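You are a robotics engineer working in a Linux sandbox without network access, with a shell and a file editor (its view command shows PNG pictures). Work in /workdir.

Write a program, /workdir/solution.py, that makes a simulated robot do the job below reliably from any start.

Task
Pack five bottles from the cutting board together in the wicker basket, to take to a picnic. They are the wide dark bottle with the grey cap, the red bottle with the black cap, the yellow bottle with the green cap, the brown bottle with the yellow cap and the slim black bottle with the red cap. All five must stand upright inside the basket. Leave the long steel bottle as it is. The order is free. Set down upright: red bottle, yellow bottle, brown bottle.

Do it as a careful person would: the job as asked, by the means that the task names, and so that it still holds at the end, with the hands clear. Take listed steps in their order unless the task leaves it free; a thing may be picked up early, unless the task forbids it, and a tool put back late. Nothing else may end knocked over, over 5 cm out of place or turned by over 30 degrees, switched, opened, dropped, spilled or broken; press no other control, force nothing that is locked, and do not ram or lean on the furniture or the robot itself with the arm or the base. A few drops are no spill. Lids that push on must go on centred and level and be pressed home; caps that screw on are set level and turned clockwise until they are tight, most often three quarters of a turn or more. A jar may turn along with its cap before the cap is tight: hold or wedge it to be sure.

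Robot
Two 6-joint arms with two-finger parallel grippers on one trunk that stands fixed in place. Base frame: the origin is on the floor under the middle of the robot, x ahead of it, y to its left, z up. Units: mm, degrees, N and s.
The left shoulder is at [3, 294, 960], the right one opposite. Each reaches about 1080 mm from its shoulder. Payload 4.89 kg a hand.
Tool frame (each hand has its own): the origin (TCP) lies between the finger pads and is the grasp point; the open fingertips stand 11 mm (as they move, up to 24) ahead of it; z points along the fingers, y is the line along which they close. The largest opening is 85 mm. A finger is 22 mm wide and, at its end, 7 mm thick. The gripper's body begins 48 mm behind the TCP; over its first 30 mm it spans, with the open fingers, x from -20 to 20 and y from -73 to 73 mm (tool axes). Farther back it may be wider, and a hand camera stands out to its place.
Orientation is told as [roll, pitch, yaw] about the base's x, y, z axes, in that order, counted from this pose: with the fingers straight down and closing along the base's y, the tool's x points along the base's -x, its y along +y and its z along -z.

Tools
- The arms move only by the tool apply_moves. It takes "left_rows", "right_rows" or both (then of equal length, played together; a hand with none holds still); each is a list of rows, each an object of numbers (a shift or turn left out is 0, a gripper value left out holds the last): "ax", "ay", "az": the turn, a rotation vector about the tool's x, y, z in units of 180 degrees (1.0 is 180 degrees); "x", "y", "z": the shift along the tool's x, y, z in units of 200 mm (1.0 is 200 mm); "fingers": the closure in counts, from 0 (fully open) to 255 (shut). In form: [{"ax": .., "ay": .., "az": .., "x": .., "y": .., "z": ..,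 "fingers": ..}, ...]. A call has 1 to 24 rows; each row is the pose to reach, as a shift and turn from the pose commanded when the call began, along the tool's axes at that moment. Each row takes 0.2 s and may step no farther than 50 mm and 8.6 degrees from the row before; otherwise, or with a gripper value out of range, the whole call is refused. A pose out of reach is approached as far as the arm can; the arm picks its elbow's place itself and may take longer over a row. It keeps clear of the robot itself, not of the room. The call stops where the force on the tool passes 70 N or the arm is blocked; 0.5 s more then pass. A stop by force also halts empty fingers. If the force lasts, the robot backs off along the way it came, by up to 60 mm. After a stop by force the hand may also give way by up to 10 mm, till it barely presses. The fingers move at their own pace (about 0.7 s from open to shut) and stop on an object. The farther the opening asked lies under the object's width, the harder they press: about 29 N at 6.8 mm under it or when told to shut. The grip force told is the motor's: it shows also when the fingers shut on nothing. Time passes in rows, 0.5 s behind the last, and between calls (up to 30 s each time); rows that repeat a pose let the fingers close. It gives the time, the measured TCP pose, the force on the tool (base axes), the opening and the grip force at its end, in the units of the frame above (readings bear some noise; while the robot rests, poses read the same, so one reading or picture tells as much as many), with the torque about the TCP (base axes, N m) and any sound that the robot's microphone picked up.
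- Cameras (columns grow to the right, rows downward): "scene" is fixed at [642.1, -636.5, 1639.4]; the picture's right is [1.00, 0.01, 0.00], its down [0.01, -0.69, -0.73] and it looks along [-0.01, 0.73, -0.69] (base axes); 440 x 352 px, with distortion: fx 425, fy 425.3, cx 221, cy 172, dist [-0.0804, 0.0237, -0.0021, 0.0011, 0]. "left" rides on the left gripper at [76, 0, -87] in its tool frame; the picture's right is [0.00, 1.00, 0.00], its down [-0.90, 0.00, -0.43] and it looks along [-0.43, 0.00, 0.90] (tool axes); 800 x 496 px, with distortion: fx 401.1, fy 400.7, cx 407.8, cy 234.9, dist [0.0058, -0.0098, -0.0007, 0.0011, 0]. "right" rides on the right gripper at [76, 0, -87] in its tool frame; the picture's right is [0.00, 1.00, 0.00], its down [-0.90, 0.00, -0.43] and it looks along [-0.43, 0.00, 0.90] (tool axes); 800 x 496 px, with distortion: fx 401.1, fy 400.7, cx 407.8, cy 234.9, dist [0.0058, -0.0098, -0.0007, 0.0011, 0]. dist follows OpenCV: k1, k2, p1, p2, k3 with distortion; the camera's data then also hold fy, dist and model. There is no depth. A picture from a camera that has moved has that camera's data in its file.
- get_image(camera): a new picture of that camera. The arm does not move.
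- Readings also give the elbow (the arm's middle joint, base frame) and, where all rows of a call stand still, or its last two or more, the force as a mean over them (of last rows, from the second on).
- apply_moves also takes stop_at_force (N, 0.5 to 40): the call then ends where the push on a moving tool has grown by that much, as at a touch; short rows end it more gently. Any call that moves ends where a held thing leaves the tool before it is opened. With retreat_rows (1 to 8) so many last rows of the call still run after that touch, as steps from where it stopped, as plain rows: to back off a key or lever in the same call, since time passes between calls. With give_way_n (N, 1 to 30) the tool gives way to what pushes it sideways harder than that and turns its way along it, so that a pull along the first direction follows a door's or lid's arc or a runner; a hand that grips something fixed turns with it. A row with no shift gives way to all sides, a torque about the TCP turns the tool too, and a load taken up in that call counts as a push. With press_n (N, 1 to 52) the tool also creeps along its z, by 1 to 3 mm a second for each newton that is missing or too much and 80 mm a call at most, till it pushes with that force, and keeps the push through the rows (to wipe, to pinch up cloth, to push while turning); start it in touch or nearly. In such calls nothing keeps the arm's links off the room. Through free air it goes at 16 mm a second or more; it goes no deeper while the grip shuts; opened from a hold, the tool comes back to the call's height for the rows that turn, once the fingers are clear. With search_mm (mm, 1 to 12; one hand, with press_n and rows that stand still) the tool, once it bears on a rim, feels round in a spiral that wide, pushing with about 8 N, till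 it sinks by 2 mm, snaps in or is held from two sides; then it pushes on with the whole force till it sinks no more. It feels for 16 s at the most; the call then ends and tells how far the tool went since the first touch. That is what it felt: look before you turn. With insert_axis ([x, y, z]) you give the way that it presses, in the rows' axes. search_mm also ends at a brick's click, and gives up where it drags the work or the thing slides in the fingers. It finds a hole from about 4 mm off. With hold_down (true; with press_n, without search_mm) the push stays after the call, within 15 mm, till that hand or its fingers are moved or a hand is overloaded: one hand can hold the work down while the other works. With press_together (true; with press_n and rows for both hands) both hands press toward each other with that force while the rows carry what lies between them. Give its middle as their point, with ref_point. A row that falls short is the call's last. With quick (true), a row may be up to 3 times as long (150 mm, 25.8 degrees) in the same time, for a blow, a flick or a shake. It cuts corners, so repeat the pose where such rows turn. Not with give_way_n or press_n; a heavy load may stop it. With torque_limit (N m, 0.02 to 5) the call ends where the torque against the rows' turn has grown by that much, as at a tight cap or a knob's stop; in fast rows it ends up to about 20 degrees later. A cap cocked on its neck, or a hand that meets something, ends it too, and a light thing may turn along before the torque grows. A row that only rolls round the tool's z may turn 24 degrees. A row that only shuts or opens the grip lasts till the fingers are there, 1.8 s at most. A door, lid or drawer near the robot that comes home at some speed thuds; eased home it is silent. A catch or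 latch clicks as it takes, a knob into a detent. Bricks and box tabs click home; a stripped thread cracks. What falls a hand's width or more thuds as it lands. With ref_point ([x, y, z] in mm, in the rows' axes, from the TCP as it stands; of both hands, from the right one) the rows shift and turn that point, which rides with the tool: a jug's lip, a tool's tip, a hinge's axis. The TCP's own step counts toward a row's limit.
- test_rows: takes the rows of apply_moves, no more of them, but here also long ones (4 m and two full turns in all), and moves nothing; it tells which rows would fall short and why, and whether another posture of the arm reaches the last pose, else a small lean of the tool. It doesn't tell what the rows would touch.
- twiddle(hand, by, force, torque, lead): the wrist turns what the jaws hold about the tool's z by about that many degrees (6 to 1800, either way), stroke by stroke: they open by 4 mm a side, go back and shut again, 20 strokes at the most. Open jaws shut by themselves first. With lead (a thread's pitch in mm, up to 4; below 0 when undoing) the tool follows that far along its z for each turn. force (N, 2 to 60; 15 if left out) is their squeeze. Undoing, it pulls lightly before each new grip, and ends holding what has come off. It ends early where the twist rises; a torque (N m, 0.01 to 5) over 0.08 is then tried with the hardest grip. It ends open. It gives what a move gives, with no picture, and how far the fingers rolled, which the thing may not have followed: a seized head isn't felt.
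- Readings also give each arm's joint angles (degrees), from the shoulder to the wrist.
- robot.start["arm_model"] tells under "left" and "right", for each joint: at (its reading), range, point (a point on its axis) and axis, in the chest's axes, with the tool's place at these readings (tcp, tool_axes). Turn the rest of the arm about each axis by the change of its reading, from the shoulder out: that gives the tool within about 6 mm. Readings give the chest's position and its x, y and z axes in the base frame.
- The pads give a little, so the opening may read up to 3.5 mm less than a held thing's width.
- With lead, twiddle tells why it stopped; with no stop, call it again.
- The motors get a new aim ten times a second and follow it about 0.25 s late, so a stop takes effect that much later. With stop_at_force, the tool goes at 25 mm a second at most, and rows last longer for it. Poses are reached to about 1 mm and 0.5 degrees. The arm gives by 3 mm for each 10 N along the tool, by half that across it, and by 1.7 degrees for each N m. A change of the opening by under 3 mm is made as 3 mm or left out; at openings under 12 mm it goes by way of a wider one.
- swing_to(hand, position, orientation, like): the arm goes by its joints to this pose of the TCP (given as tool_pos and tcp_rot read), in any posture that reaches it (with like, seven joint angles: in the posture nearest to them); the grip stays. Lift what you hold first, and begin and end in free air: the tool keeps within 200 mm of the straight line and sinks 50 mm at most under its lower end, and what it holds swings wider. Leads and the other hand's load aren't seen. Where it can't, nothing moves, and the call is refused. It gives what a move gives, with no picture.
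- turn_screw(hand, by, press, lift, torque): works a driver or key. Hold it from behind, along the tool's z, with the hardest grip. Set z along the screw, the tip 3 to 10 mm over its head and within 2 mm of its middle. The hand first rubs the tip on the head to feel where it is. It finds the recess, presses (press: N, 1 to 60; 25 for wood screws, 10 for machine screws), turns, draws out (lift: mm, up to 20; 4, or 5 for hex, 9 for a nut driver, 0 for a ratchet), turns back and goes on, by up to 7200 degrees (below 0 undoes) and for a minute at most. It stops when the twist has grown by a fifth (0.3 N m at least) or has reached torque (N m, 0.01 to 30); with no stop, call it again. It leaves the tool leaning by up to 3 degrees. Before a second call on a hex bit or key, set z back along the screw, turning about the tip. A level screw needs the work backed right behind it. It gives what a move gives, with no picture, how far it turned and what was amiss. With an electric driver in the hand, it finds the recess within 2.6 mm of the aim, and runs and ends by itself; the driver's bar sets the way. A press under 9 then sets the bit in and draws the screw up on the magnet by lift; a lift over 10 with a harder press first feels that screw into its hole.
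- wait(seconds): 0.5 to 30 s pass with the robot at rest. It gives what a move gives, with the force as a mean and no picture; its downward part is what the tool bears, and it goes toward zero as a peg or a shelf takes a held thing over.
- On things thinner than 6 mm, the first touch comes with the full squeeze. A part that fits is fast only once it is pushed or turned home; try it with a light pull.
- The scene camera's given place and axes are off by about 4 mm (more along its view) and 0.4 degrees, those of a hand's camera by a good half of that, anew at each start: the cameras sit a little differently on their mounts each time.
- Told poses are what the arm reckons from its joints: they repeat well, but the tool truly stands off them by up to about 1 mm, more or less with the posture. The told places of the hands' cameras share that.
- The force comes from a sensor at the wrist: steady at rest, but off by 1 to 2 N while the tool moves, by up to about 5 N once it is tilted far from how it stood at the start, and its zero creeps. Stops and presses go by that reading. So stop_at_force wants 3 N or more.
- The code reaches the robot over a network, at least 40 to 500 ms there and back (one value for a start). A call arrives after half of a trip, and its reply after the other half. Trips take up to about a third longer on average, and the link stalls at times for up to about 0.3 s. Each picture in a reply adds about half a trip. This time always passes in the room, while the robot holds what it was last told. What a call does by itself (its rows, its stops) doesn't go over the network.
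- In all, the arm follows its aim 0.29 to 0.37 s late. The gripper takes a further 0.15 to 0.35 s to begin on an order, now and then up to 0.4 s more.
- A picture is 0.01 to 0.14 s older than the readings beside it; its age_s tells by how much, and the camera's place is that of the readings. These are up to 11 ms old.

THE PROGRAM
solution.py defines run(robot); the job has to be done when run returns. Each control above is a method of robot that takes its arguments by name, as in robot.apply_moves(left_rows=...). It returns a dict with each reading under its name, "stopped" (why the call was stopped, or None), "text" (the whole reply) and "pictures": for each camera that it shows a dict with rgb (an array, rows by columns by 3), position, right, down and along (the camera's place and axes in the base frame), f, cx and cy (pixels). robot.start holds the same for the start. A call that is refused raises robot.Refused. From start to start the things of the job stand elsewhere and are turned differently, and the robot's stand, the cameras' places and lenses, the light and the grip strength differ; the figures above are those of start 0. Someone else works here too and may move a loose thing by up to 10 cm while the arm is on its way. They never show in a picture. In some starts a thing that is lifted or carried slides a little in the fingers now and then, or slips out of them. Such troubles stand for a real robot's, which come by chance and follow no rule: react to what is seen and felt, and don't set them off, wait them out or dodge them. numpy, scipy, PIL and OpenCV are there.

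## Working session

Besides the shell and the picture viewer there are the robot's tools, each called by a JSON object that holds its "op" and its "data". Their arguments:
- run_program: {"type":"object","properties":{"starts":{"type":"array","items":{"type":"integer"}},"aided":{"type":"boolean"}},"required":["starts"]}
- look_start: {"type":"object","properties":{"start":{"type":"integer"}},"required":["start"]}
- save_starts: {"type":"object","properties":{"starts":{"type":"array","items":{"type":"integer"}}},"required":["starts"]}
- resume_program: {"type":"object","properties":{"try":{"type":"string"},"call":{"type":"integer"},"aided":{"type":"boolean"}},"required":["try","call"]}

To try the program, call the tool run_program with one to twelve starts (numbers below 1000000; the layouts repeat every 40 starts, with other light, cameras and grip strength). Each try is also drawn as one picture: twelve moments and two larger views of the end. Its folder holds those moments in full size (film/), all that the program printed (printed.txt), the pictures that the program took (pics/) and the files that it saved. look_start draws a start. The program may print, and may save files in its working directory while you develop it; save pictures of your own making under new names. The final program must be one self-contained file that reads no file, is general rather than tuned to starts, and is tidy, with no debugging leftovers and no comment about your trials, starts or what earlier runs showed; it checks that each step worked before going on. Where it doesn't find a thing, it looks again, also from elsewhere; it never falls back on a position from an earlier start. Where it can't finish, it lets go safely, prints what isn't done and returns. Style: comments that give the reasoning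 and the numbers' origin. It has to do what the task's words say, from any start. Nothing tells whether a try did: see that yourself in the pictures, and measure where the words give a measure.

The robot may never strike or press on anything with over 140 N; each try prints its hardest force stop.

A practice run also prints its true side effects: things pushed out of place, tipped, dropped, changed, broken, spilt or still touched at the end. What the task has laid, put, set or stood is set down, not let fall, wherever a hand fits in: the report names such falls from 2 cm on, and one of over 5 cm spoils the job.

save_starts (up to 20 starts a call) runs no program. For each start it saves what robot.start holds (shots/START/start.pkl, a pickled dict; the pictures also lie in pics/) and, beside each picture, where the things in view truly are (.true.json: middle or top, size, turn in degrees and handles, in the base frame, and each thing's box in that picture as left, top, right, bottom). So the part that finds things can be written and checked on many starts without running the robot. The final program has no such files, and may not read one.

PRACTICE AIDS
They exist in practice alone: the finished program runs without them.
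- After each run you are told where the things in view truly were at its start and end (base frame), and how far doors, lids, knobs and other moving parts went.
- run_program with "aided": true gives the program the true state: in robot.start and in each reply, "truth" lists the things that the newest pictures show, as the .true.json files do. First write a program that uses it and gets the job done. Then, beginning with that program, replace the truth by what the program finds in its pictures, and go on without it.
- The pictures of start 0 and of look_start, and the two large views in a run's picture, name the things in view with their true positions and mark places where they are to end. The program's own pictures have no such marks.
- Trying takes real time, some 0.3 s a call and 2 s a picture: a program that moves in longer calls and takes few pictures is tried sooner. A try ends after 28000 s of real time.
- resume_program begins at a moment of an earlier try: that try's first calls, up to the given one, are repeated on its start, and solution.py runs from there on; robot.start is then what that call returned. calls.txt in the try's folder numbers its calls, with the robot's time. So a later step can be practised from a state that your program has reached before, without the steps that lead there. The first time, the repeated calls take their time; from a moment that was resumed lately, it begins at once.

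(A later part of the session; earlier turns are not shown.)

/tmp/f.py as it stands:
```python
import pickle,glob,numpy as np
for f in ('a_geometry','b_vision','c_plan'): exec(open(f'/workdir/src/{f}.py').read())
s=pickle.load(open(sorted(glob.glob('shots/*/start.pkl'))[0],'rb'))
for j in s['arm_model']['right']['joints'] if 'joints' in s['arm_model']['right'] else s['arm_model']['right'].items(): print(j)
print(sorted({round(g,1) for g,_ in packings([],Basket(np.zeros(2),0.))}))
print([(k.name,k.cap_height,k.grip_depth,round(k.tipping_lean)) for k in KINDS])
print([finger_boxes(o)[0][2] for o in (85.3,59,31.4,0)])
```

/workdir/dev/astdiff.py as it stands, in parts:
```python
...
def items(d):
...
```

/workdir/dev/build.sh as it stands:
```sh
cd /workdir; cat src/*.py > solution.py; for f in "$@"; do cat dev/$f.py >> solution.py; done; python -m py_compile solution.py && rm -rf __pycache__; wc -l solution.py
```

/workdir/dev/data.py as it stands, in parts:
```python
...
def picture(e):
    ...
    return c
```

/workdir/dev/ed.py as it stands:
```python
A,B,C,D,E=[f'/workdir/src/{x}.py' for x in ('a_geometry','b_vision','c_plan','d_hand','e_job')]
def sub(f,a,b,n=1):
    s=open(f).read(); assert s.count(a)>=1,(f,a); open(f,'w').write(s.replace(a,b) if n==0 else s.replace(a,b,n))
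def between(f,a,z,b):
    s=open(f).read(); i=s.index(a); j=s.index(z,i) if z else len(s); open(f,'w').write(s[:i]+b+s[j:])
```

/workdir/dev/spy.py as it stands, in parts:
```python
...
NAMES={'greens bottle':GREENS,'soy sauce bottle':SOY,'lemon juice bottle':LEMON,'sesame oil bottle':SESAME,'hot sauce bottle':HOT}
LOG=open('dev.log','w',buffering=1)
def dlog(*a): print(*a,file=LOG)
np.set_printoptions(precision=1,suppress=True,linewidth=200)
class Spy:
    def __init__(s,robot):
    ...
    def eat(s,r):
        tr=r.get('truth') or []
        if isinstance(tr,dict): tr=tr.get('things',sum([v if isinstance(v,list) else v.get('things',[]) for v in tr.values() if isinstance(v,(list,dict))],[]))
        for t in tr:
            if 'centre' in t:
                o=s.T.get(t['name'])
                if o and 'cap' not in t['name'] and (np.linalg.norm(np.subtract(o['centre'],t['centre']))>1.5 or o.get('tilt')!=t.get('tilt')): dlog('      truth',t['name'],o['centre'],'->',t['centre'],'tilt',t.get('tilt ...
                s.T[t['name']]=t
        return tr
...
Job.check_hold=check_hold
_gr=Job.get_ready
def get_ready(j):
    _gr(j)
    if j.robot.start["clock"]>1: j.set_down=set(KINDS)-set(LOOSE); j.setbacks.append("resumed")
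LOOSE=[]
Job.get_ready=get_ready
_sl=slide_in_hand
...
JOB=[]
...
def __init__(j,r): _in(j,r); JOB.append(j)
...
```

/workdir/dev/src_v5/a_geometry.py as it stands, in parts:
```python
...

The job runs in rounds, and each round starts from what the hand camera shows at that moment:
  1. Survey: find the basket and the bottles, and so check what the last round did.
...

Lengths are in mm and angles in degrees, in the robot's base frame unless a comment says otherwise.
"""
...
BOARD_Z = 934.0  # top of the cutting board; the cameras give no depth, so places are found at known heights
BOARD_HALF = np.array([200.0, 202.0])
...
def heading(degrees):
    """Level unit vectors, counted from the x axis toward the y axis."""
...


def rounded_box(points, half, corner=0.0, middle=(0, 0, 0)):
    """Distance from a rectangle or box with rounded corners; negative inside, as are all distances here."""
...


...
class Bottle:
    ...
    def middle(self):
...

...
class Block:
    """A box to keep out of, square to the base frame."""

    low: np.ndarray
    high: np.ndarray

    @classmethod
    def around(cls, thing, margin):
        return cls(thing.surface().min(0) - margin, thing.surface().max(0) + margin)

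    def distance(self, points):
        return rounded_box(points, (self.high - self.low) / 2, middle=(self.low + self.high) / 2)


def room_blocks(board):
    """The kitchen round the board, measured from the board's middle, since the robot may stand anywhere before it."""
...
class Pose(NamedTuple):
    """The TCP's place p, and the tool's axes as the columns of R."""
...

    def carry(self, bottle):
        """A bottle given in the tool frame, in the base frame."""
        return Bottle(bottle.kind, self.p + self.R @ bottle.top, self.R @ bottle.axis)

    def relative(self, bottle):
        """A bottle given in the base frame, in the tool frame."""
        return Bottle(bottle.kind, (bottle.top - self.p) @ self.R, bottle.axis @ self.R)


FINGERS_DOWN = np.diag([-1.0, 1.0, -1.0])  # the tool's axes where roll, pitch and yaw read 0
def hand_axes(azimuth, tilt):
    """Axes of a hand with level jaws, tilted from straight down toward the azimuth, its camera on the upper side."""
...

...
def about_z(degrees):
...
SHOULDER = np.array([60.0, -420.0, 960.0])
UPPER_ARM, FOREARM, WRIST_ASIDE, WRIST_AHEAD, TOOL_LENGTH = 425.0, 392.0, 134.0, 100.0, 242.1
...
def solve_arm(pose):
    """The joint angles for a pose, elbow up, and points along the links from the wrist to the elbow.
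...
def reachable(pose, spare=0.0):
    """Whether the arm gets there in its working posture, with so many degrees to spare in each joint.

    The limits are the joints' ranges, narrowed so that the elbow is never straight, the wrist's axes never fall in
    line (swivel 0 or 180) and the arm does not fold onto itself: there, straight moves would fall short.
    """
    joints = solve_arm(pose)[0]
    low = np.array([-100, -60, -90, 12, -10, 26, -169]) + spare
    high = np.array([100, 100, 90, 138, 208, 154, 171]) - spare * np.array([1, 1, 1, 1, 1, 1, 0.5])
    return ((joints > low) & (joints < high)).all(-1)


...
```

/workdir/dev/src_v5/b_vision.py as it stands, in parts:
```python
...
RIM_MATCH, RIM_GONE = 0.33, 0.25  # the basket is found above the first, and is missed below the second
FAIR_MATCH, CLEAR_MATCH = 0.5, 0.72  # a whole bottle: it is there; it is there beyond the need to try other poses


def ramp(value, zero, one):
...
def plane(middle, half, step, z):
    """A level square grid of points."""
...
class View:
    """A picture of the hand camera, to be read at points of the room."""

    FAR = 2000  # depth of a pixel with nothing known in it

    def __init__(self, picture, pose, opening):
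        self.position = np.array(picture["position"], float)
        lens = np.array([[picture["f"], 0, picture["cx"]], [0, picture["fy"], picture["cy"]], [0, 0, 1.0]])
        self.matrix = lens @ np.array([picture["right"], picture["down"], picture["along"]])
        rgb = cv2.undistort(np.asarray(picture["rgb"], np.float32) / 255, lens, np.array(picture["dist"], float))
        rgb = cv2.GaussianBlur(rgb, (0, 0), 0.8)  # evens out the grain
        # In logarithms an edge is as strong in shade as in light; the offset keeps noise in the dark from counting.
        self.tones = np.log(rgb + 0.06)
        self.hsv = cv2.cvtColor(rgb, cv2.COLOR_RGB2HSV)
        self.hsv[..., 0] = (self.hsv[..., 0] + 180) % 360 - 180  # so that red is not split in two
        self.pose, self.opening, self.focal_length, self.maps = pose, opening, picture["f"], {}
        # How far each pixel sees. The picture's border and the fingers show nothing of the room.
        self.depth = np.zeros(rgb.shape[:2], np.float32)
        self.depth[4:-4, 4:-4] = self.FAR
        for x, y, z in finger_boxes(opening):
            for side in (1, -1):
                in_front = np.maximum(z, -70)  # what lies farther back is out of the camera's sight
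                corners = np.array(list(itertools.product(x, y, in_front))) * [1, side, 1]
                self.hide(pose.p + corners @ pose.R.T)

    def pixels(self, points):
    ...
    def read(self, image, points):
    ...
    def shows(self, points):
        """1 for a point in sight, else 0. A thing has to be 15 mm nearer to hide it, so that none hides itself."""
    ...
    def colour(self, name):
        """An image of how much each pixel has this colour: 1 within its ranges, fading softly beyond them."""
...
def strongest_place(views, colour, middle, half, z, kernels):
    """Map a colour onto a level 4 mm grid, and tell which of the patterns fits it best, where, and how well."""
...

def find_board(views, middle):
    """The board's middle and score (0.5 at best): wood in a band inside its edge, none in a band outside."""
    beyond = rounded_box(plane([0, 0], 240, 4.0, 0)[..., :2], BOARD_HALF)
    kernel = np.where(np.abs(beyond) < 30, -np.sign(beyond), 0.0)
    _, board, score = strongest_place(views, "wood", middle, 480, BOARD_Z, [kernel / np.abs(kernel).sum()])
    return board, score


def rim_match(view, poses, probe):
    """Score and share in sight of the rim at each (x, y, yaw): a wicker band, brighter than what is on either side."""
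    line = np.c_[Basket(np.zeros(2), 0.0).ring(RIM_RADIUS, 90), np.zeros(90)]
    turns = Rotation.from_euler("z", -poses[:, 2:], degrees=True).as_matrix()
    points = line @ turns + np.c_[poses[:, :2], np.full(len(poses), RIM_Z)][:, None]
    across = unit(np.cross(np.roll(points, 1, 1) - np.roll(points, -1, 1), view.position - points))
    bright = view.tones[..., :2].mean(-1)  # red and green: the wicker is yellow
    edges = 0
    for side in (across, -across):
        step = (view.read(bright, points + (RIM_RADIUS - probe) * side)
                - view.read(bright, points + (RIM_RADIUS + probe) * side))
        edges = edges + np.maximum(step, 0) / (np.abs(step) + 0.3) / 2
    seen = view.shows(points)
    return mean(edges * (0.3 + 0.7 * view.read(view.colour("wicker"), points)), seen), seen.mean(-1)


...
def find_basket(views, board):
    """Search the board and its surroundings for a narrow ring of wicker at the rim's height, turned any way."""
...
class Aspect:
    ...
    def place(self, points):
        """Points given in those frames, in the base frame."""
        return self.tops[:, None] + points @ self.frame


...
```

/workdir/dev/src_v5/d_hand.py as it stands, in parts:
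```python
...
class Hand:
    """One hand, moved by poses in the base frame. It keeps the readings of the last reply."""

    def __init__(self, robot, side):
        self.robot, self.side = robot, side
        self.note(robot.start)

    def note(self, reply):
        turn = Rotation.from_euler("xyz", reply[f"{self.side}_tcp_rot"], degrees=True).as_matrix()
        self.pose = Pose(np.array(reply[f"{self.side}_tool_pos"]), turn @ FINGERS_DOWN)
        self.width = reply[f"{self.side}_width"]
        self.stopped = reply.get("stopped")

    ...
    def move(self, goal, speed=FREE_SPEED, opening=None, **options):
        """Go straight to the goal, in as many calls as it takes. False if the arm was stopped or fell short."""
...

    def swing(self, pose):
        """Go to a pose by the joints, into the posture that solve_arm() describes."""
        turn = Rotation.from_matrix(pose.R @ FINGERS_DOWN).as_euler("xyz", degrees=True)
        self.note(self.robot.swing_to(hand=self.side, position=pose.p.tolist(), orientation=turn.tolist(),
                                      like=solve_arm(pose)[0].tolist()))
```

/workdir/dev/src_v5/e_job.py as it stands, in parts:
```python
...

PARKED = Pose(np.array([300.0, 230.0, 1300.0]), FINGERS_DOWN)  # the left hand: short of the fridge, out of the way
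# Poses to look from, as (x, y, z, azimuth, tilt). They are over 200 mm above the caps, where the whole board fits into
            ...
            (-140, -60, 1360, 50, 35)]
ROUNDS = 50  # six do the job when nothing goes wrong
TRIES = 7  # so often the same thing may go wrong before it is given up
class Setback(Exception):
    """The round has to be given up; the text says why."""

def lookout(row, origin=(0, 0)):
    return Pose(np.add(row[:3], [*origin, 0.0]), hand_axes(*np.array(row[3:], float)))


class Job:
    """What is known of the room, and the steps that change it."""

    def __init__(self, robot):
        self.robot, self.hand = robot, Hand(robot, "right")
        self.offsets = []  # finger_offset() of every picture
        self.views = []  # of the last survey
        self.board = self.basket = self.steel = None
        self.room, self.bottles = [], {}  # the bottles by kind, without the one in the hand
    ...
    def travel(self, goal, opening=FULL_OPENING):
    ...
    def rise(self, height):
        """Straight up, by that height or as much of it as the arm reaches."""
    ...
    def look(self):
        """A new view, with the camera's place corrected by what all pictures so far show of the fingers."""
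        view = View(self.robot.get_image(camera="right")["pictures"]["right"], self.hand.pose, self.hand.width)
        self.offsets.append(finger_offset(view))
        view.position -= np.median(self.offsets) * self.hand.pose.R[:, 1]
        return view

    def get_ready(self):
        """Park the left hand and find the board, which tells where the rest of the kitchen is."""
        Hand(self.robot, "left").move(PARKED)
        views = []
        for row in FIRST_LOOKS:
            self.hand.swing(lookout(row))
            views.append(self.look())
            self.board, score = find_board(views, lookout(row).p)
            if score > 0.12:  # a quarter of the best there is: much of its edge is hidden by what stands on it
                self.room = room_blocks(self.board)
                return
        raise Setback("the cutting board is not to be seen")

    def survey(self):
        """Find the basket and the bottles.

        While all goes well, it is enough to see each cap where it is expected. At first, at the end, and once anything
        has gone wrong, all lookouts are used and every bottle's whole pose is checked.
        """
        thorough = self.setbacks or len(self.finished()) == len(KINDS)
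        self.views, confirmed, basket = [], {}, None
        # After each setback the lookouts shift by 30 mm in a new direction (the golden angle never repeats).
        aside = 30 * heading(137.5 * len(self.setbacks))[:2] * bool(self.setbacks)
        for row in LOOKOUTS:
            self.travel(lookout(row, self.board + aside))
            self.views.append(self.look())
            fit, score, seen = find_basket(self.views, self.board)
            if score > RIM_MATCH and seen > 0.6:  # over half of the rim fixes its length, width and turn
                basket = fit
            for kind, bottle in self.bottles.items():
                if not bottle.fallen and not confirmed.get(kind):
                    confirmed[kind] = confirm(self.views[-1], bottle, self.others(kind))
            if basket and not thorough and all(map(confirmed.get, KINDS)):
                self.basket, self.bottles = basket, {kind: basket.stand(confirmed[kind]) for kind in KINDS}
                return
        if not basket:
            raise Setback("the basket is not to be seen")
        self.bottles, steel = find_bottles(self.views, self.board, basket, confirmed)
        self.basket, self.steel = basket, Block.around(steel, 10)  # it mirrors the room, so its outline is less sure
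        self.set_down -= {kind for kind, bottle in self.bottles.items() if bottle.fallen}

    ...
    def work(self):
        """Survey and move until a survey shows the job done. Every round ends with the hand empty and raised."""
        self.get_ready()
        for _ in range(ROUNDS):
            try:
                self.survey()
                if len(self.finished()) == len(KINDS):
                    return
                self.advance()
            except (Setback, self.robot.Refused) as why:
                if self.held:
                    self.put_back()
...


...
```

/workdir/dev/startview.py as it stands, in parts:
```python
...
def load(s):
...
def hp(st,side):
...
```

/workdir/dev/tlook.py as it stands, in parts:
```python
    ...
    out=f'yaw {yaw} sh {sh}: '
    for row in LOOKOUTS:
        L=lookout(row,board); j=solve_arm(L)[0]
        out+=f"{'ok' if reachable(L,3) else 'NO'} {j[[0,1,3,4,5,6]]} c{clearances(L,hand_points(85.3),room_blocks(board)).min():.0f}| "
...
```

```bash
cd /workdir && python - <<'EOF'
import sys; sys.path.insert(0,'dev')
from ed import *
# ---- geometry
sub(A,'''The job runs in rounds, and each round starts from what the hand camera shows at that moment:''',
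'''The robot may stand at an angle to the counter, so nothing comes near it before the scene camera has shown the board.
Then the job runs in rounds, and each round starts from what the hand camera shows at that moment:''')
sub(A,'''Lengths are in mm and angles in degrees, in the robot's base frame unless a comment says otherwise.''',
'''Lengths are in mm and angles in degrees. Unless a comment says otherwise they are in the room frame: the robot's base
frame, turned about the right shoulder until x points square at the counter.''')
sub(A,'"""A box to keep out of, square to the base frame."""','"""A box to keep out of, square to the counter."""')
sub(A,'"""A bottle given in the tool frame, in the base frame."""','"""A bottle given in the tool frame, in the room frame."""')
sub(A,'"""A bottle given in the base frame, in the tool frame."""','"""A bottle given in the room frame, in the tool frame."""')
sub(A,'''    def carry(self, bottle):''','''    def in_room(self, facing):
        """A pose given in the base frame, in the room frame whose x axis has that heading there.

        The turn is about the arm's first axis, so one model of the arm holds in both frames.
        """
        return Pose(SHOULDER + about_z(-facing) @ (self.p - SHOULDER), about_z(-facing) @ self.R)

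    def carry(self, bottle):''')
sub(A,'''    line (swivel 0 or 180) and the arm does not fold onto itself: there, straight moves would fall short.
    """
    joints = solve_arm(pose)[0]''','''    line (swivel 0 or 180), the arm does not fold onto itself and the wrist keeps 50 mm off the circle round the
    shoulder that it can't enter: there, straight moves would fall short.
    """
    joints = solve_arm(pose)[0]
    wrist_out = np.linalg.norm((pose.p - TOOL_LENGTH * pose.R[..., 2] - SHOULDER)[..., :2], axis=-1)''')
sub(A,'''    return ((joints > low) & (joints < high)).all(-1)''','''    return ((joints > low) & (joints < high)).all(-1) & (wrist_out > WRIST_ASIDE + 50 + 3 * spare)''')
# ---- vision
sub(B,'"""A picture of the hand camera, to be read at points of the room."""','"""A picture, to be read at points of the room. The pose and the opening are the right hand\'s at that moment."""')
sub(B,'''    def __init__(self, picture, pose, opening):
        self.position = np.array(picture["position"], float)
        lens = np.array([[picture["f"], 0, picture["cx"]], [0, picture["fy"], picture["cy"]], [0, 0, 1.0]])
        self.matrix = lens @ np.array([picture["right"], picture["down"], picture["along"]])
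''','''    def __init__(self, picture, pose, opening, facing):
        axes = np.transpose([picture["right"], picture["down"], picture["along"]])
        camera = Pose(np.array(picture["position"], float), axes).in_room(facing)
        lens = np.array([[picture["f"], 0, picture["cx"]], [0, picture["fy"], picture["cy"]], [0, 0, 1.0]])
        self.position, self.matrix = camera.p, lens @ camera.R.T
''')
between(B,'def find_board(','def rim_match(','''def find_board(views, middle, half, yaws):
    """The board's middle, turn and score (0.5 at best): wood in a band inside its edge, none in a band outside."""
    cells, kernels = plane([0, 0], 328, 4.0, 0), []
    for yaw in yaws:
        beyond = rounded_box(cells @ about_z(yaw), BOARD_HALF)
        kernel = np.where(np.abs(beyond) < 30, -np.sign(beyond), 0.0)
        kernels.append(kernel / np.abs(kernel).sum())
    which, board, score = strongest_place(views, "wood", middle, half, BOARD_Z, kernels)
    return board, yaws[which], score


''')
sub(B,'''FAIR_MATCH, CLEAR_MATCH = 0.5, 0.72  # a whole bottle: it is there; it is there beyond the need to try other poses
''','''FAIR_MATCH, CLEAR_MATCH = 0.5, 0.72  # a whole bottle: it is there; it is there beyond the need to try other poses
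BOARD_MATCH = 0.12  # a quarter of the best there is: much of the board's edge is hidden by what stands on it
''')
sub(B,'"""Points given in those frames, in the base frame."""','"""Points given in those frames, in the room frame."""')
# ---- hand
sub(D,'"""One hand, moved by poses in the base frame. It keeps the readings of the last reply."""','"""One hand, moved by poses in the room frame. It keeps the readings of the last reply."""')
sub(D,'''        self.robot, self.side = robot, side
''','''        self.robot, self.side = robot, side
        self.facing = 0.0  # heading of the room frame's x axis; until it is known, the base frame serves
''')
sub(D,'turn @ FINGERS_DOWN)\n','turn @ FINGERS_DOWN).in_room(self.facing)\n')
between(D,'\n    def swing(',None,'''
    def view(self, camera):
        return View(self.robot.get_image(camera=camera)["pictures"][camera], self.pose, self.width, self.facing)
''')
# ---- job
between(E,'PARKED = ','ROUNDS = ','''PARKED = Pose(np.array([300.0, 230.0, 1300.0]), FINGERS_DOWN)  # the left hand, in the base frame: near the trunk
# Poses to look from, as (x, y, z, azimuth, tilt), with x and y counted from the board's middle. They are over 200 mm
# above the caps, where the whole board fits into the picture, and lie far enough apart that what one bottle hides from
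# one of them shows from another. The last two stand in for any that lie too close over the shoulder.
LOOKOUTS = [(-190, -180, 1390, 50, 47), (-110, -250, 1390, 70, 48), (-250, -140, 1390, 35, 48),
            (-140, -60, 1360, 50, 35), (-10, -260, 1390, 95, 48), (-40, -110, 1360, 85, 34)]
''')
between(E,'def lookout(','class Job:','''def lookouts(middle):
    """The first four of them that the arm reaches."""
    poses = [Pose(row[:3] + [*middle, 0], hand_axes(*row[3:])) for row in np.array(LOOKOUTS, float)]
    return [pose for pose in poses if reachable(pose, 3)][:4]


''')
sub(E,'view = View(self.robot.get_image(camera="right")["pictures"]["right"], self.hand.pose, self.hand.width)','view = self.hand.view("right")')
between(E,'    def get_ready(','    def survey(','''    def find_room(self):
        """Set the room frame by the board, which tells where the rest of the kitchen is.

        Until then the only way known to be free is straight up. That takes the arm out of the scene camera's sight,
        should it hide the board, and lets the hand camera see farther.
        """
        for cameras in [["scene"]] + 3 * [["scene", "right"]]:
            # The search covers the arm's reach; the board is square, so a quarter turn covers every heading.
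            board, yaw, score = find_board(list(map(self.hand.view, cameras)), (600, -200), 700, np.arange(90.0))
            if score > BOARD_MATCH:
                bearing = np.degrees(np.arctan2(board[1], board[0]))
                self.hand.facing = bearing + (yaw - bearing + 45) % 90 - 45  # its front is the side toward the robot
                self.hand.pose = self.hand.pose.in_room(self.hand.facing)
                self.board = Pose(np.append(board, BOARD_Z), FINGERS_DOWN).in_room(self.hand.facing).p[:2]
                self.room = room_blocks(self.board)
                return
            self.rise(70)
        raise Setback("the cutting board is not to be seen")

    def measure_board(self):
        """The scene camera gives the board's place to some 20 mm; grips beside the fridge need the hand camera's 5."""
        views = []
        for pose in lookouts(self.board):
            self.travel(pose)
            views.append(self.look())
            board, _, score = find_board(views, self.board, 320, [0.0])
            if score > BOARD_MATCH:
                self.board, self.room = board, room_blocks(board)
                return
        raise Setback("the cutting board is not within the right hand's reach")

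''')
sub(E,'''        for row in LOOKOUTS:
            self.travel(lookout(row, self.board + aside))''','''        for pose in lookouts(self.board + aside):
            self.travel(pose)''')
sub(E,'''        self.get_ready()
''','''        Hand(self.robot, "left").move(PARKED)
        self.find_room()
        self.measure_board()
''')
s=open('dev/spy.py').read()
s=s.replace('''_gr=Job.get_ready
def get_ready(j):
    _gr(j)''','''_gr=Job.measure_board
def get_ready(j):
    dlog('rough',j.board,j.hand.facing); _gr(j); dlog('fine',j.board)''').replace('Job.get_ready=get_ready','Job.measure_board=get_ready')
s=s.replace('''        for t in tr:
            if 'centre' in t:
''','''        for t in tr:
            if 'centre' in t:
                F=JOB[0].hand.facing if JOB else 0.; t=dict(t,centre=Pose(np.array(t['centre'],float),np.eye(3)).in_room(F).p.round(1).tolist(),yaw=t.get('yaw',0)-F)
''').replace('JOB=[]\n','').replace("LOG=open(","JOB=[]\nLOG=open(")
open('dev/spy.py','w').write(s)
EOF
sh dev/build.sh; awk 'length>120{print FILENAME":"FNR": "length}' src/*.py; grep -n "base frame" src/*.py
cat > dev/tboard.py <<'EOF'
exec(open('/workdir/dev/startview.py').read())
def truth(T):
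    d=T['freezer door']; c=np.array(d['centre'][:2]); p=np.array(d['pivot'][:2]); yaw=np.degrees(np.arctan2(*(c-p)[::-1]))-90
    return c+about_z(np.array(yaw))[:2,:2]@[330,-552],yaw
r=np.random.default_rng(0)
for s in list(range(30))+[66,106,146]:
    st,T=load(s); b0,y0=truth(T); out=f'{s}: '
    for k in range(3):
        F=r.uniform(-10,55)+y0
        b1=Pose(np.append(b0,0),np.eye(3)).in_room(F).p[:2]
        v=View(st['pictures']['scene'],hp(st,'right').in_room(F),85.3,F)
        b,y,sc=find_board([v],(600,-200),700,np.arange(90.))
        out+=f'{np.round(b-b1)} {(y-(y0-F)+45)%90-45:.1f} s{sc:.2f} | '
    # board painted over
    p=dict(st['pictures']['scene']); v=View(p,hp(st,'right'),85.3,0.); rgb=p['rgb'].copy()
    c=np.array([[-1,-1],[1,-1],[1,1],[-1,1]])*(BOARD_HALF+10)@about_z(y0)[:2,:2].T+b0
    cv2.fillConvexPoly(rgb,cv2.convexHull(v.pixels(np.vstack([np.c_[c,np.full(4,z)] for z in (BOARD_Z-15,BOARD_Z+100)]))).astype(np.int32),(90,90,90)); p['rgb']=rgb
    v=View(p,hp(st,'right'),85.3,0.); w=View(st['pictures']['right'],hp(st,'right'),85.3,0.)
    for vs in ([v],[v,w]):
        b,y,sc=find_board(vs,(600,-200),700,np.arange(90.)); out+=f'hidden {np.linalg.norm(b-b0):.0f} s{sc:.2f} '
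    print(out,flush=True)
EOF
python dev/tboard.py
```

```text
1779 solution.py
src/a_geometry.py:253:        """A pose given in the base frame, in the room frame whose x axis has that heading there.
src/d_hand.py:19:        self.facing = 0.0  # heading of the room frame's x axis; until it is known, the base frame serves
src/e_job.py:7:PARKED = Pose(np.array([300.0, 230.0, 1300.0]), FINGERS_DOWN)  # the left hand, in the base frame: near the trunk
0: [-8. -5.] -0.6 s0.23 | [-6. -9.] -0.5 s0.23 | [ -5. -10.] -0.3 s0.23 | hidden 559 s0.09 hidden 5 s0.15 
1: [ -0. -11.] 1.1 s0.20 | [-10.  -7.] 1.9 s0.20 | [-10.  -3.] 2.3 s0.16 | hidden 527 s0.07 hidden 3 s0.13 
2: [-11.  -9.] 0.4 s0.22 | [-10. -11.] 0.4 s0.23 | [-10. -10.] 0.3 s0.22 | hidden 539 s0.08 hidden 4 s0.11 
3: [-2. 13.] -1.2 s0.17 | [-10.  -1.] -1.0 s0.23 | [-4. -5.] -0.8 s0.25 | hidden 893 s0.06 hidden 782 s0.09 
4: [-11.  -6.] -0.3 s0.20 | [-2. -9.] 0.2 s0.25 | [-10.  -6.] 0.4 s0.24 | hidden 257 s0.07 hidden 4 s0.14 
5: [ 8. -3.] 1.4 s0.23 | [ 3. -7.] 0.1 s0.21 | [ 1. -5.] -0.8 s0.23 | hidden 429 s0.07 hidden 2 s0.12 
6: [ 1. -5.] -0.5 s0.27 | [-1. -5.] -0.5 s0.27 | [ 0. -3.] -0.2 s0.28 | hidden 367 s0.07 hidden 4 s0.11 
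7: [-0. -3.] -0.9 s0.16 | [ 3. -1.] -1.4 s0.16 | [ 0. -3.] -1.9 s0.16 | hidden 664 s0.13 hidden 2 s0.14 
8: [ 18. -17.] 0.0 s0.19 | [ 23. -10.] 0.9 s0.19 | [-13.  12.] -1.2 s0.15 | hidden 648 s0.11 hidden 5 s0.12 
9: [ 3. 13.] 0.8 s0.14 | [-3.  3.] -0.4 s0.19 | [-2.  2.] -0.7 s0.19 | hidden 649 s0.08 hidden 5 s0.10 
10: [ -3. -15.] -0.3 s0.26 | [  4. -13.] -0.7 s0.26 | [  5. -10.] -1.2 s0.27 | hidden 591 s0.15 hidden 781 s0.10 
11: [ -9. -18.] -0.1 s0.26 | [ -5. -17.] 0.1 s0.27 | [  1. -19.] 0.2 s0.26 | hidden 199 s0.11 hidden 785 s0.09 
12: [ -4. -12.] -0.4 s0.30 | [-6. -2.] 1.8 s0.22 | [-4. -2.] 0.7 s0.21 | hidden 683 s0.12 hidden 788 s0.08 
13: [-3. -7.] -0.7 s0.22 | [-6. -7.] -0.9 s0.22 | [-3. -8.] -1.1 s0.22 | hidden 281 s0.07 hidden 2 s0.11 
14: [-15. -21.] 0.6 s0.24 | [ -6. -25.] -0.0 s0.24 | [ -8. -23.] -0.5 s0.24 | hidden 202 s0.07 hidden 6 s0.11 
15: [ -9. -12.] -1.1 s0.15 | [  3. -17.] -0.2 s0.20 | [ -3. -17.] -0.5 s0.20 | hidden 144 s0.08 hidden 3 s0.12 
16: [ -2. -22.] 0.5 s0.26 | [-18. -13.] 0.1 s0.22 | [-16. -16.] 0.2 s0.24 | hidden 167 s0.07 hidden 5 s0.12 
17: [ -4. -11.] 0.6 s0.28 | [-4.  2.] 1.0 s0.24 | [ -5. -13.] 0.8 s0.29 | hidden 738 s0.13 hidden 790 s0.08 
18: [-3. -9.] -0.2 s0.21 | [ 0. -9.] -0.2 s0.22 | [-3. -8.] -0.7 s0.21 | hidden 537 s0.09 hidden 2 s0.14 
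19: [ 2. -7.] -0.2 s0.24 | [ 6. -6.] -0.0 s0.25 | [ 7. -3.] -0.6 s0.26 | hidden 469 s0.07 hidden 1 s0.14 
20: [ 3. -6.] 0.3 s0.23 | [ 6. -4.] -0.1 s0.23 | [ 7. -2.] -0.1 s0.24 | hidden 175 s0.07 hidden 8 s0.14 
21: [ -7. -18.] 0.7 s0.24 | [  2. -17.] 0.4 s0.23 | [ -8. -18.] 0.7 s0.23 | hidden 289 s0.07 hidden 3 s0.12 
22: [ -7. -11.] 1.0 s0.20 | [131. 978.] 15.2 s0.17 | [ -6. -11.] -0.3 s0.20 | hidden 562 s0.09 hidden 9 s0.11 
23: [-0. -5.] -0.1 s0.27 | [-3. -4.] -0.1 s0.25 | [1. 4.] 0.3 s0.19 | hidden 619 s0.08 hidden 7 s0.10 
24: [ 10. -12.] 1.6 s0.24 | [  1. -14.] 1.0 s0.18 | [ 10. -16.] 2.5 s0.24 | hidden 894 s0.07 hidden 1 s0.11 
25: [ -7. -12.] 0.6 s0.23 | [ -9. -11.] 0.3 s0.23 | [ 37. 943.] 12.7 s0.15 | hidden 569 s0.08 hidden 4 s0.09 
26: [-9. -1.] -0.3 s0.24 | [-9. -9.] -0.1 s0.28 | [-11.  -5.] 0.3 s0.28 | hidden 512 s0.14 hidden 3 s0.13 
27: [-2. -6.] 0.3 s0.26 | [-1. -7.] 0.4 s0.26 | [-4. -5.] 0.1 s0.26 | hidden 239 s0.14 hidden 785 s0.11 
28: [ 17. -17.] 4.0 s0.22 | [  8. -17.] 1.7 s0.22 | [ 10. -20.] 4.2 s0.22 | hidden 437 s0.07 hidden 5 s0.10 
29: [ -2. -14.] -0.4 s0.19 | [  8. -10.] -0.5 s0.25 | [  4. -15.] -0.6 s0.25 | hidden 540 s0.07 hidden 2 s0.12 
66: [ -7. -14.] 0.3 s0.24 | [ -8. -14.] -0.1 s0.23 | [  6. -13.] -0.0 s0.28 | hidden 620 s0.15 hidden 3 s0.14 
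106: [-23.  -8.] 0.1 s0.28 | [-20.  -2.] 0.8 s0.25 | [-23.  -4.] 0.2 s0.25 | hidden 1057 s0.12 hidden 7 s0.11 
146: [  2. -10.] -0.3 s0.22 | [ -6. -11.] 0.2 s0.19 | [ -9. -12.] -0.2 s0.21 | hidden 617 s0.09 hidden 8 s0.07 
```

{"op": "save_starts", "data": {"starts": [186,226,266,306,346,386,47,48,49,62,65,68,64,41,43,50,52,57,67,55]}}

```text
shots/186: start.pkl, pics/000_scene.true.json, pics/000_right.true.json, pics/000_left.true.json
shots/226: start.pkl, pics/000_scene.true.json, pics/000_right.true.json, pics/000_left.true.json
shots/266: start.pkl, pics/000_scene.true.json, pics/000_right.true.json, pics/000_left.true.json
shots/306: start.pkl, pics/000_scene.true.json, pics/000_right.true.json, pics/000_left.true.json
shots/346: start.pkl, pics/000_scene.true.json, pics/000_right.true.json, pics/000_left.true.json
shots/386: start.pkl, pics/000_scene.true.json, pics/000_right.true.json, pics/000_left.true.json
shots/47: start.pkl, pics/000_scene.true.json, pics/000_right.true.json, pics/000_left.true.json
shots/48: start.pkl, pics/000_scene.true.json, pics/000_right.true.json, pics/000_left.true.json
shots/49: start.pkl, pics/000_scene.true.json, pics/000_right.true.json, pics/000_left.true.json
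shots/62: start.pkl, pics/000_scene.true.json, pics/000_right.true.json, pics/000_left.true.json
shots/65: start.pkl, pics/000_scene.true.json, pics/000_right.true.json, pics/000_left.true.json
shots/68: start.pkl, pics/000_scene.true.json, pics/000_right.true.json, pics/000_left.true.json
shots/64: start.pkl, pics/000_scene.true.json, pics/000_right.true.json, pics/000_left.true.json
shots/41: start.pkl, pics/000_scene.true.json, pics/000_right.true.json, pics/000_left.true.json
shots/43: start.pkl, pics/000_scene.true.json, pics/000_right.true.json, pics/000_left.true.json
shots/50: start.pkl, pics/000_scene.true.json, pics/000_right.true.json, pics/000_left.true.json
shots/52: start.pkl, pics/000_scene.true.json, pics/000_right.true.json, pics/000_left.true.json
shots/57: start.pkl, pics/000_scene.true.json, pics/000_right.true.json, pics/000_left.true.json
shots/67: start.pkl, pics/000_scene.true.json, pics/000_right.true.json, pics/000_left.true.json
shots/55: start.pkl, pics/000_scene.true.json, pics/000_right.true.json, pics/000_left.true.json
```

```bash
cd /workdir && cat > dev/tboard2.py <<'EOF'
exec(open('/workdir/dev/startview.py').read())
import os
def truth(T):
    d=T['freezer door']; c=np.array(d['centre'][:2]); p=np.array(d['pivot'][:2]); yaw=np.degrees(np.arctan2(*(c-p)[::-1]))-90
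    return c+about_z(np.array(yaw))[:2,:2]@[330,-552],yaw
yaws=np.arange(0,90.,2); cells=plane([0,0],328,4.,0)
def kernels(w):
    K=[]
    for yaw in yaws:
        beyond = rounded_box(cells @ about_z(yaw), BOARD_HALF); k = np.where(np.abs(beyond) < w, -np.sign(beyond), 0.0); K.append((k/np.abs(k).sum()).astype(np.float32))
    return K
KK={w:kernels(w) for w in (30,16)}
for s in sorted(int(x) for x in os.listdir('shots')):
    st,T=load(s); out=f'{s}: '
    if 'freezer door' not in T: st0,T=load(s%40)
    b0,y0=truth(T)
    v=View(st['pictures']['scene'],hp(st,'right'),85.3,0.)
    P=plane(SHOULDER+[500,100,0],800,4.,BOARD_Z); ev=(v.read(v.colour('wood'),P)-0.4)*v.shows(P); far=np.linalg.norm(P[...,:2]-b0,axis=-1)>150
    for w,K in KK.items():
        S=np.max([cv2.filter2D(ev,-1,k,borderType=cv2.BORDER_CONSTANT) for k in K],0)
        f=P[np.unravel_index((S*far).argmax(),S.shape)][:2]
        out+=f'w{w} true {S[~far].max():.2f} false {S[far].max():.2f} at {(f-b0).round()} | '
        if w==30: ff=f
    for b in (b0,ff):
        r=find_basket([v],b); out+=f'rim {r[1]:.2f} '
    print(out,flush=True)
EOF
python dev/tboard2.py
```

```text
0: w30 true 0.23 false 0.10 at [-197.  -10.] | w16 true 0.24 false 0.11 at [-197.  -10.] | rim 0.51 rim 0.51 
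1: w30 true 0.21 false 0.11 at [-197.  -12.] | w16 true 0.20 false 0.11 at [175. -12.] | rim 0.54 rim 0.54 
2: w30 true 0.25 false 0.12 at [-177.    8.] | w16 true 0.26 false 0.10 at [-177.  -12.] | rim 0.63 rim 0.63 
3: w30 true 0.25 false 0.15 at [-169.    8.] | w16 true 0.23 false 0.12 at [167.  -4.] | rim 0.59 rim 0.59 
4: w30 true 0.26 false 0.11 at [-161.   28.] | w16 true 0.24 false 0.11 at [-225.   -4.] | rim 0.60 rim 0.60 
5: w30 true 0.24 false 0.11 at [ 11. 150.] | w16 true 0.24 false 0.12 at [179.   2.] | rim 0.63 rim 0.63 
6: w30 true 0.28 false 0.13 at [167.  -6.] | w16 true 0.30 false 0.16 at [167.  -6.] | rim 0.62 rim 0.62 
7: w30 true 0.16 false 0.11 at [ 19. 150.] | w16 true 0.16 false 0.10 at [-565.  330.] | rim 0.51 rim 0.51 
8: w30 true 0.21 false 0.11 at [-573.  306.] | w16 true 0.22 false 0.09 at [-573.  306.] | rim 0.53 rim 0.09 
9: w30 true 0.20 false 0.10 at [263.   8.] | w16 true 0.18 false 0.10 at [159.   8.] | rim 0.53 rim 0.18 
10: w30 true 0.27 false 0.15 at [-457. -374.] | w16 true 0.28 false 0.12 at [-457. -374.] | rim 0.55 rim 0.55 
11: w30 true 0.28 false 0.14 at [   3. -154.] | w16 true 0.26 false 0.12 at [   3. -150.] | rim 0.56 rim 0.56 
12: w30 true 0.31 false 0.13 at [-591.  346.] | w16 true 0.28 false 0.13 at [-591.  346.] | rim 0.55 rim 0.05 
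13: w30 true 0.23 false 0.14 at [-201.   -2.] | w16 true 0.24 false 0.14 at [151. -10.] | rim 0.57 rim 0.57 
14: w30 true 0.25 false 0.12 at [-213.  -24.] | w16 true 0.24 false 0.11 at [171. -24.] | rim 0.50 rim 0.50 
15: w30 true 0.21 false 0.11 at [-189.   88.] | w16 true 0.21 false 0.12 at [187. -12.] | rim 0.64 rim 0.64 
16: w30 true 0.27 false 0.12 at [-157.  -20.] | w16 true 0.29 false 0.14 at [183. -20.] | rim 0.59 rim 0.59 
17: w30 true 0.29 false 0.13 at [  -7. -162.] | w16 true 0.26 false 0.12 at [-627.  390.] | rim 0.56 rim 0.56 
18: w30 true 0.22 false 0.11 at [  3. 150.] | w16 true 0.22 false 0.10 at [  3. 154.] | rim 0.60 rim 0.60 
19: w30 true 0.27 false 0.14 at [-165.   -4.] | w16 true 0.28 false 0.15 at [-177.   -4.] | rim 0.63 rim 0.63 
20: w30 true 0.24 false 0.11 at [-181.   -2.] | w16 true 0.26 false 0.12 at [-241.   -2.] | rim 0.61 rim 0.62 
21: w30 true 0.24 false 0.12 at [-169.  -16.] | w16 true 0.26 false 0.14 at [179. -16.] | rim 0.57 rim 0.57 
22: w30 true 0.21 false 0.11 at [279. -30.] | w16 true 0.21 false 0.11 at [167. -10.] | rim 0.53 rim 0.20 
23: w30 true 0.27 false 0.15 at [-187.   -6.] | w16 true 0.27 false 0.13 at [177.  -6.] | rim 0.58 rim 0.58 
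24: w30 true 0.25 false 0.14 at [-185.    0.] | w16 true 0.25 false 0.12 at [-165.   -8.] | rim 0.58 rim 0.58 
25: w30 true 0.25 false 0.13 at [-187.  -14.] | w16 true 0.25 false 0.12 at [181. -10.] | rim 0.62 rim 0.62 
26: w30 true 0.28 false 0.14 at [-247.  -14.] | w16 true 0.24 false 0.12 at [-471.  206.] | rim 0.49 rim 0.49 
27: w30 true 0.27 false 0.12 at [-185. -148.] | w16 true 0.24 false 0.12 at [-189. -160.] | rim 0.46 rim 0.46 
28: w30 true 0.23 false 0.17 at [-189.  -10.] | w16 true 0.24 false 0.16 at [-189.  -10.] | rim 0.55 rim 0.55 
29: w30 true 0.26 false 0.11 at [   7. -226.] | w16 true 0.26 false 0.11 at [203. -10.] | rim 0.62 rim 0.62 
41: w30 true 0.19 false 0.10 at [  11. -216.] | w16 true 0.18 false 0.09 at [  11. -216.] | rim 0.58 rim 0.58 
43: w30 true 0.30 false 0.17 at [-153.   -4.] | w16 true 0.28 false 0.15 at [175.  -8.] | rim 0.64 rim 0.64 
47: w30 true 0.22 false 0.11 at [-137.   62.] | w16 true 0.21 false 0.09 at [191.  -6.] | rim 0.52 rim 0.52 
48: w30 true 0.21 false 0.10 at [263. -38.] | w16 true 0.19 false 0.08 at [   7. -190.] | rim 0.51 rim 0.18 
49: w30 true 0.26 false 0.12 at [-65. 160.] | w16 true 0.24 false 0.13 at [-189.   -8.] | rim 0.61 rim 0.61 
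50: w30 true 0.22 false 0.13 at [-189.    2.] | w16 true 0.21 false 0.12 at [171.   6.] | rim 0.60 rim 0.60 
52: w30 true 0.28 false 0.11 at [153. -10.] | w16 true 0.24 false 0.10 at [ 13. 150.] | rim 0.62 rim 0.62 
55: w30 true 0.23 false 0.13 at [-193.   -8.] | w16 true 0.21 false 0.10 at [-189.  -12.] | rim 0.60 rim 0.60 
57: w30 true 0.27 false 0.14 at [  9. 210.] | w16 true 0.23 false 0.13 at [193.  -6.] | rim 0.60 rim 0.60 
62: w30 true 0.32 false 0.14 at [151.   2.] | w16 true 0.33 false 0.15 at [151.   2.] | rim 0.55 rim 0.55 
64: w30 true 0.26 false 0.13 at [ -1. 152.] | w16 true 0.24 false 0.11 at [-73. 144.] | rim 0.56 rim 0.56 
65: w30 true 0.19 false 0.16 at [-555.  254.] | w16 true 0.20 false 0.15 at [-555.  250.] | rim 0.61 rim 0.11 
66: w30 true 0.27 false 0.14 at [-235.  574.] | w16 true 0.26 false 0.14 at [-235.  574.] | rim 0.52 rim 0.07 
67: w30 true 0.25 false 0.12 at [-133.   72.] | w16 true 0.25 false 0.11 at [151. -12.] | rim 0.59 rim 0.59 
68: w30 true 0.22 false 0.15 at [-181.  -22.] | w16 true 0.22 false 0.15 at [159. -22.] | rim 0.54 rim 0.54 
106: w30 true 0.29 false 0.13 at [-167.   42.] | w16 true 0.25 false 0.12 at [-171.   42.] | rim 0.55 rim 0.55 
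146: w30 true 0.21 false 0.12 at [-123.  150.] | w16 true 0.20 false 0.10 at [-115.  154.] | rim 0.61 rim 0.61 
186: w30 true 0.24 false 0.13 at [-119.  150.] | w16 true 0.24 false 0.10 at [-115.  162.] | rim 0.58 rim 0.58 
226: w30 true 0.22 false 0.14 at [ 169. -202.] | w16 true 0.18 false 0.12 at [ 169. -202.] | rim 0.48 rim 0.48 
266: w30 true 0.27 false 0.15 at [-219.  690.] | w16 true 0.24 false 0.13 at [-219.  690.] | rim 0.49 rim 0.05 
306: w30 true 0.20 false 0.13 at [173. 154.] | w16 true 0.18 false 0.11 at [173. 154.] | rim 0.39 rim 0.39 
346: w30 true 0.23 false 0.10 at [161. 154.] | w16 true 0.19 false 0.09 at [165. 162.] | rim 0.62 rim 0.62 
386: w30 true 0.28 false 0.14 at [-111.  102.] | w16 true 0.25 false 0.10 at [-111.  102.] | rim 0.63 rim 0.63 
```

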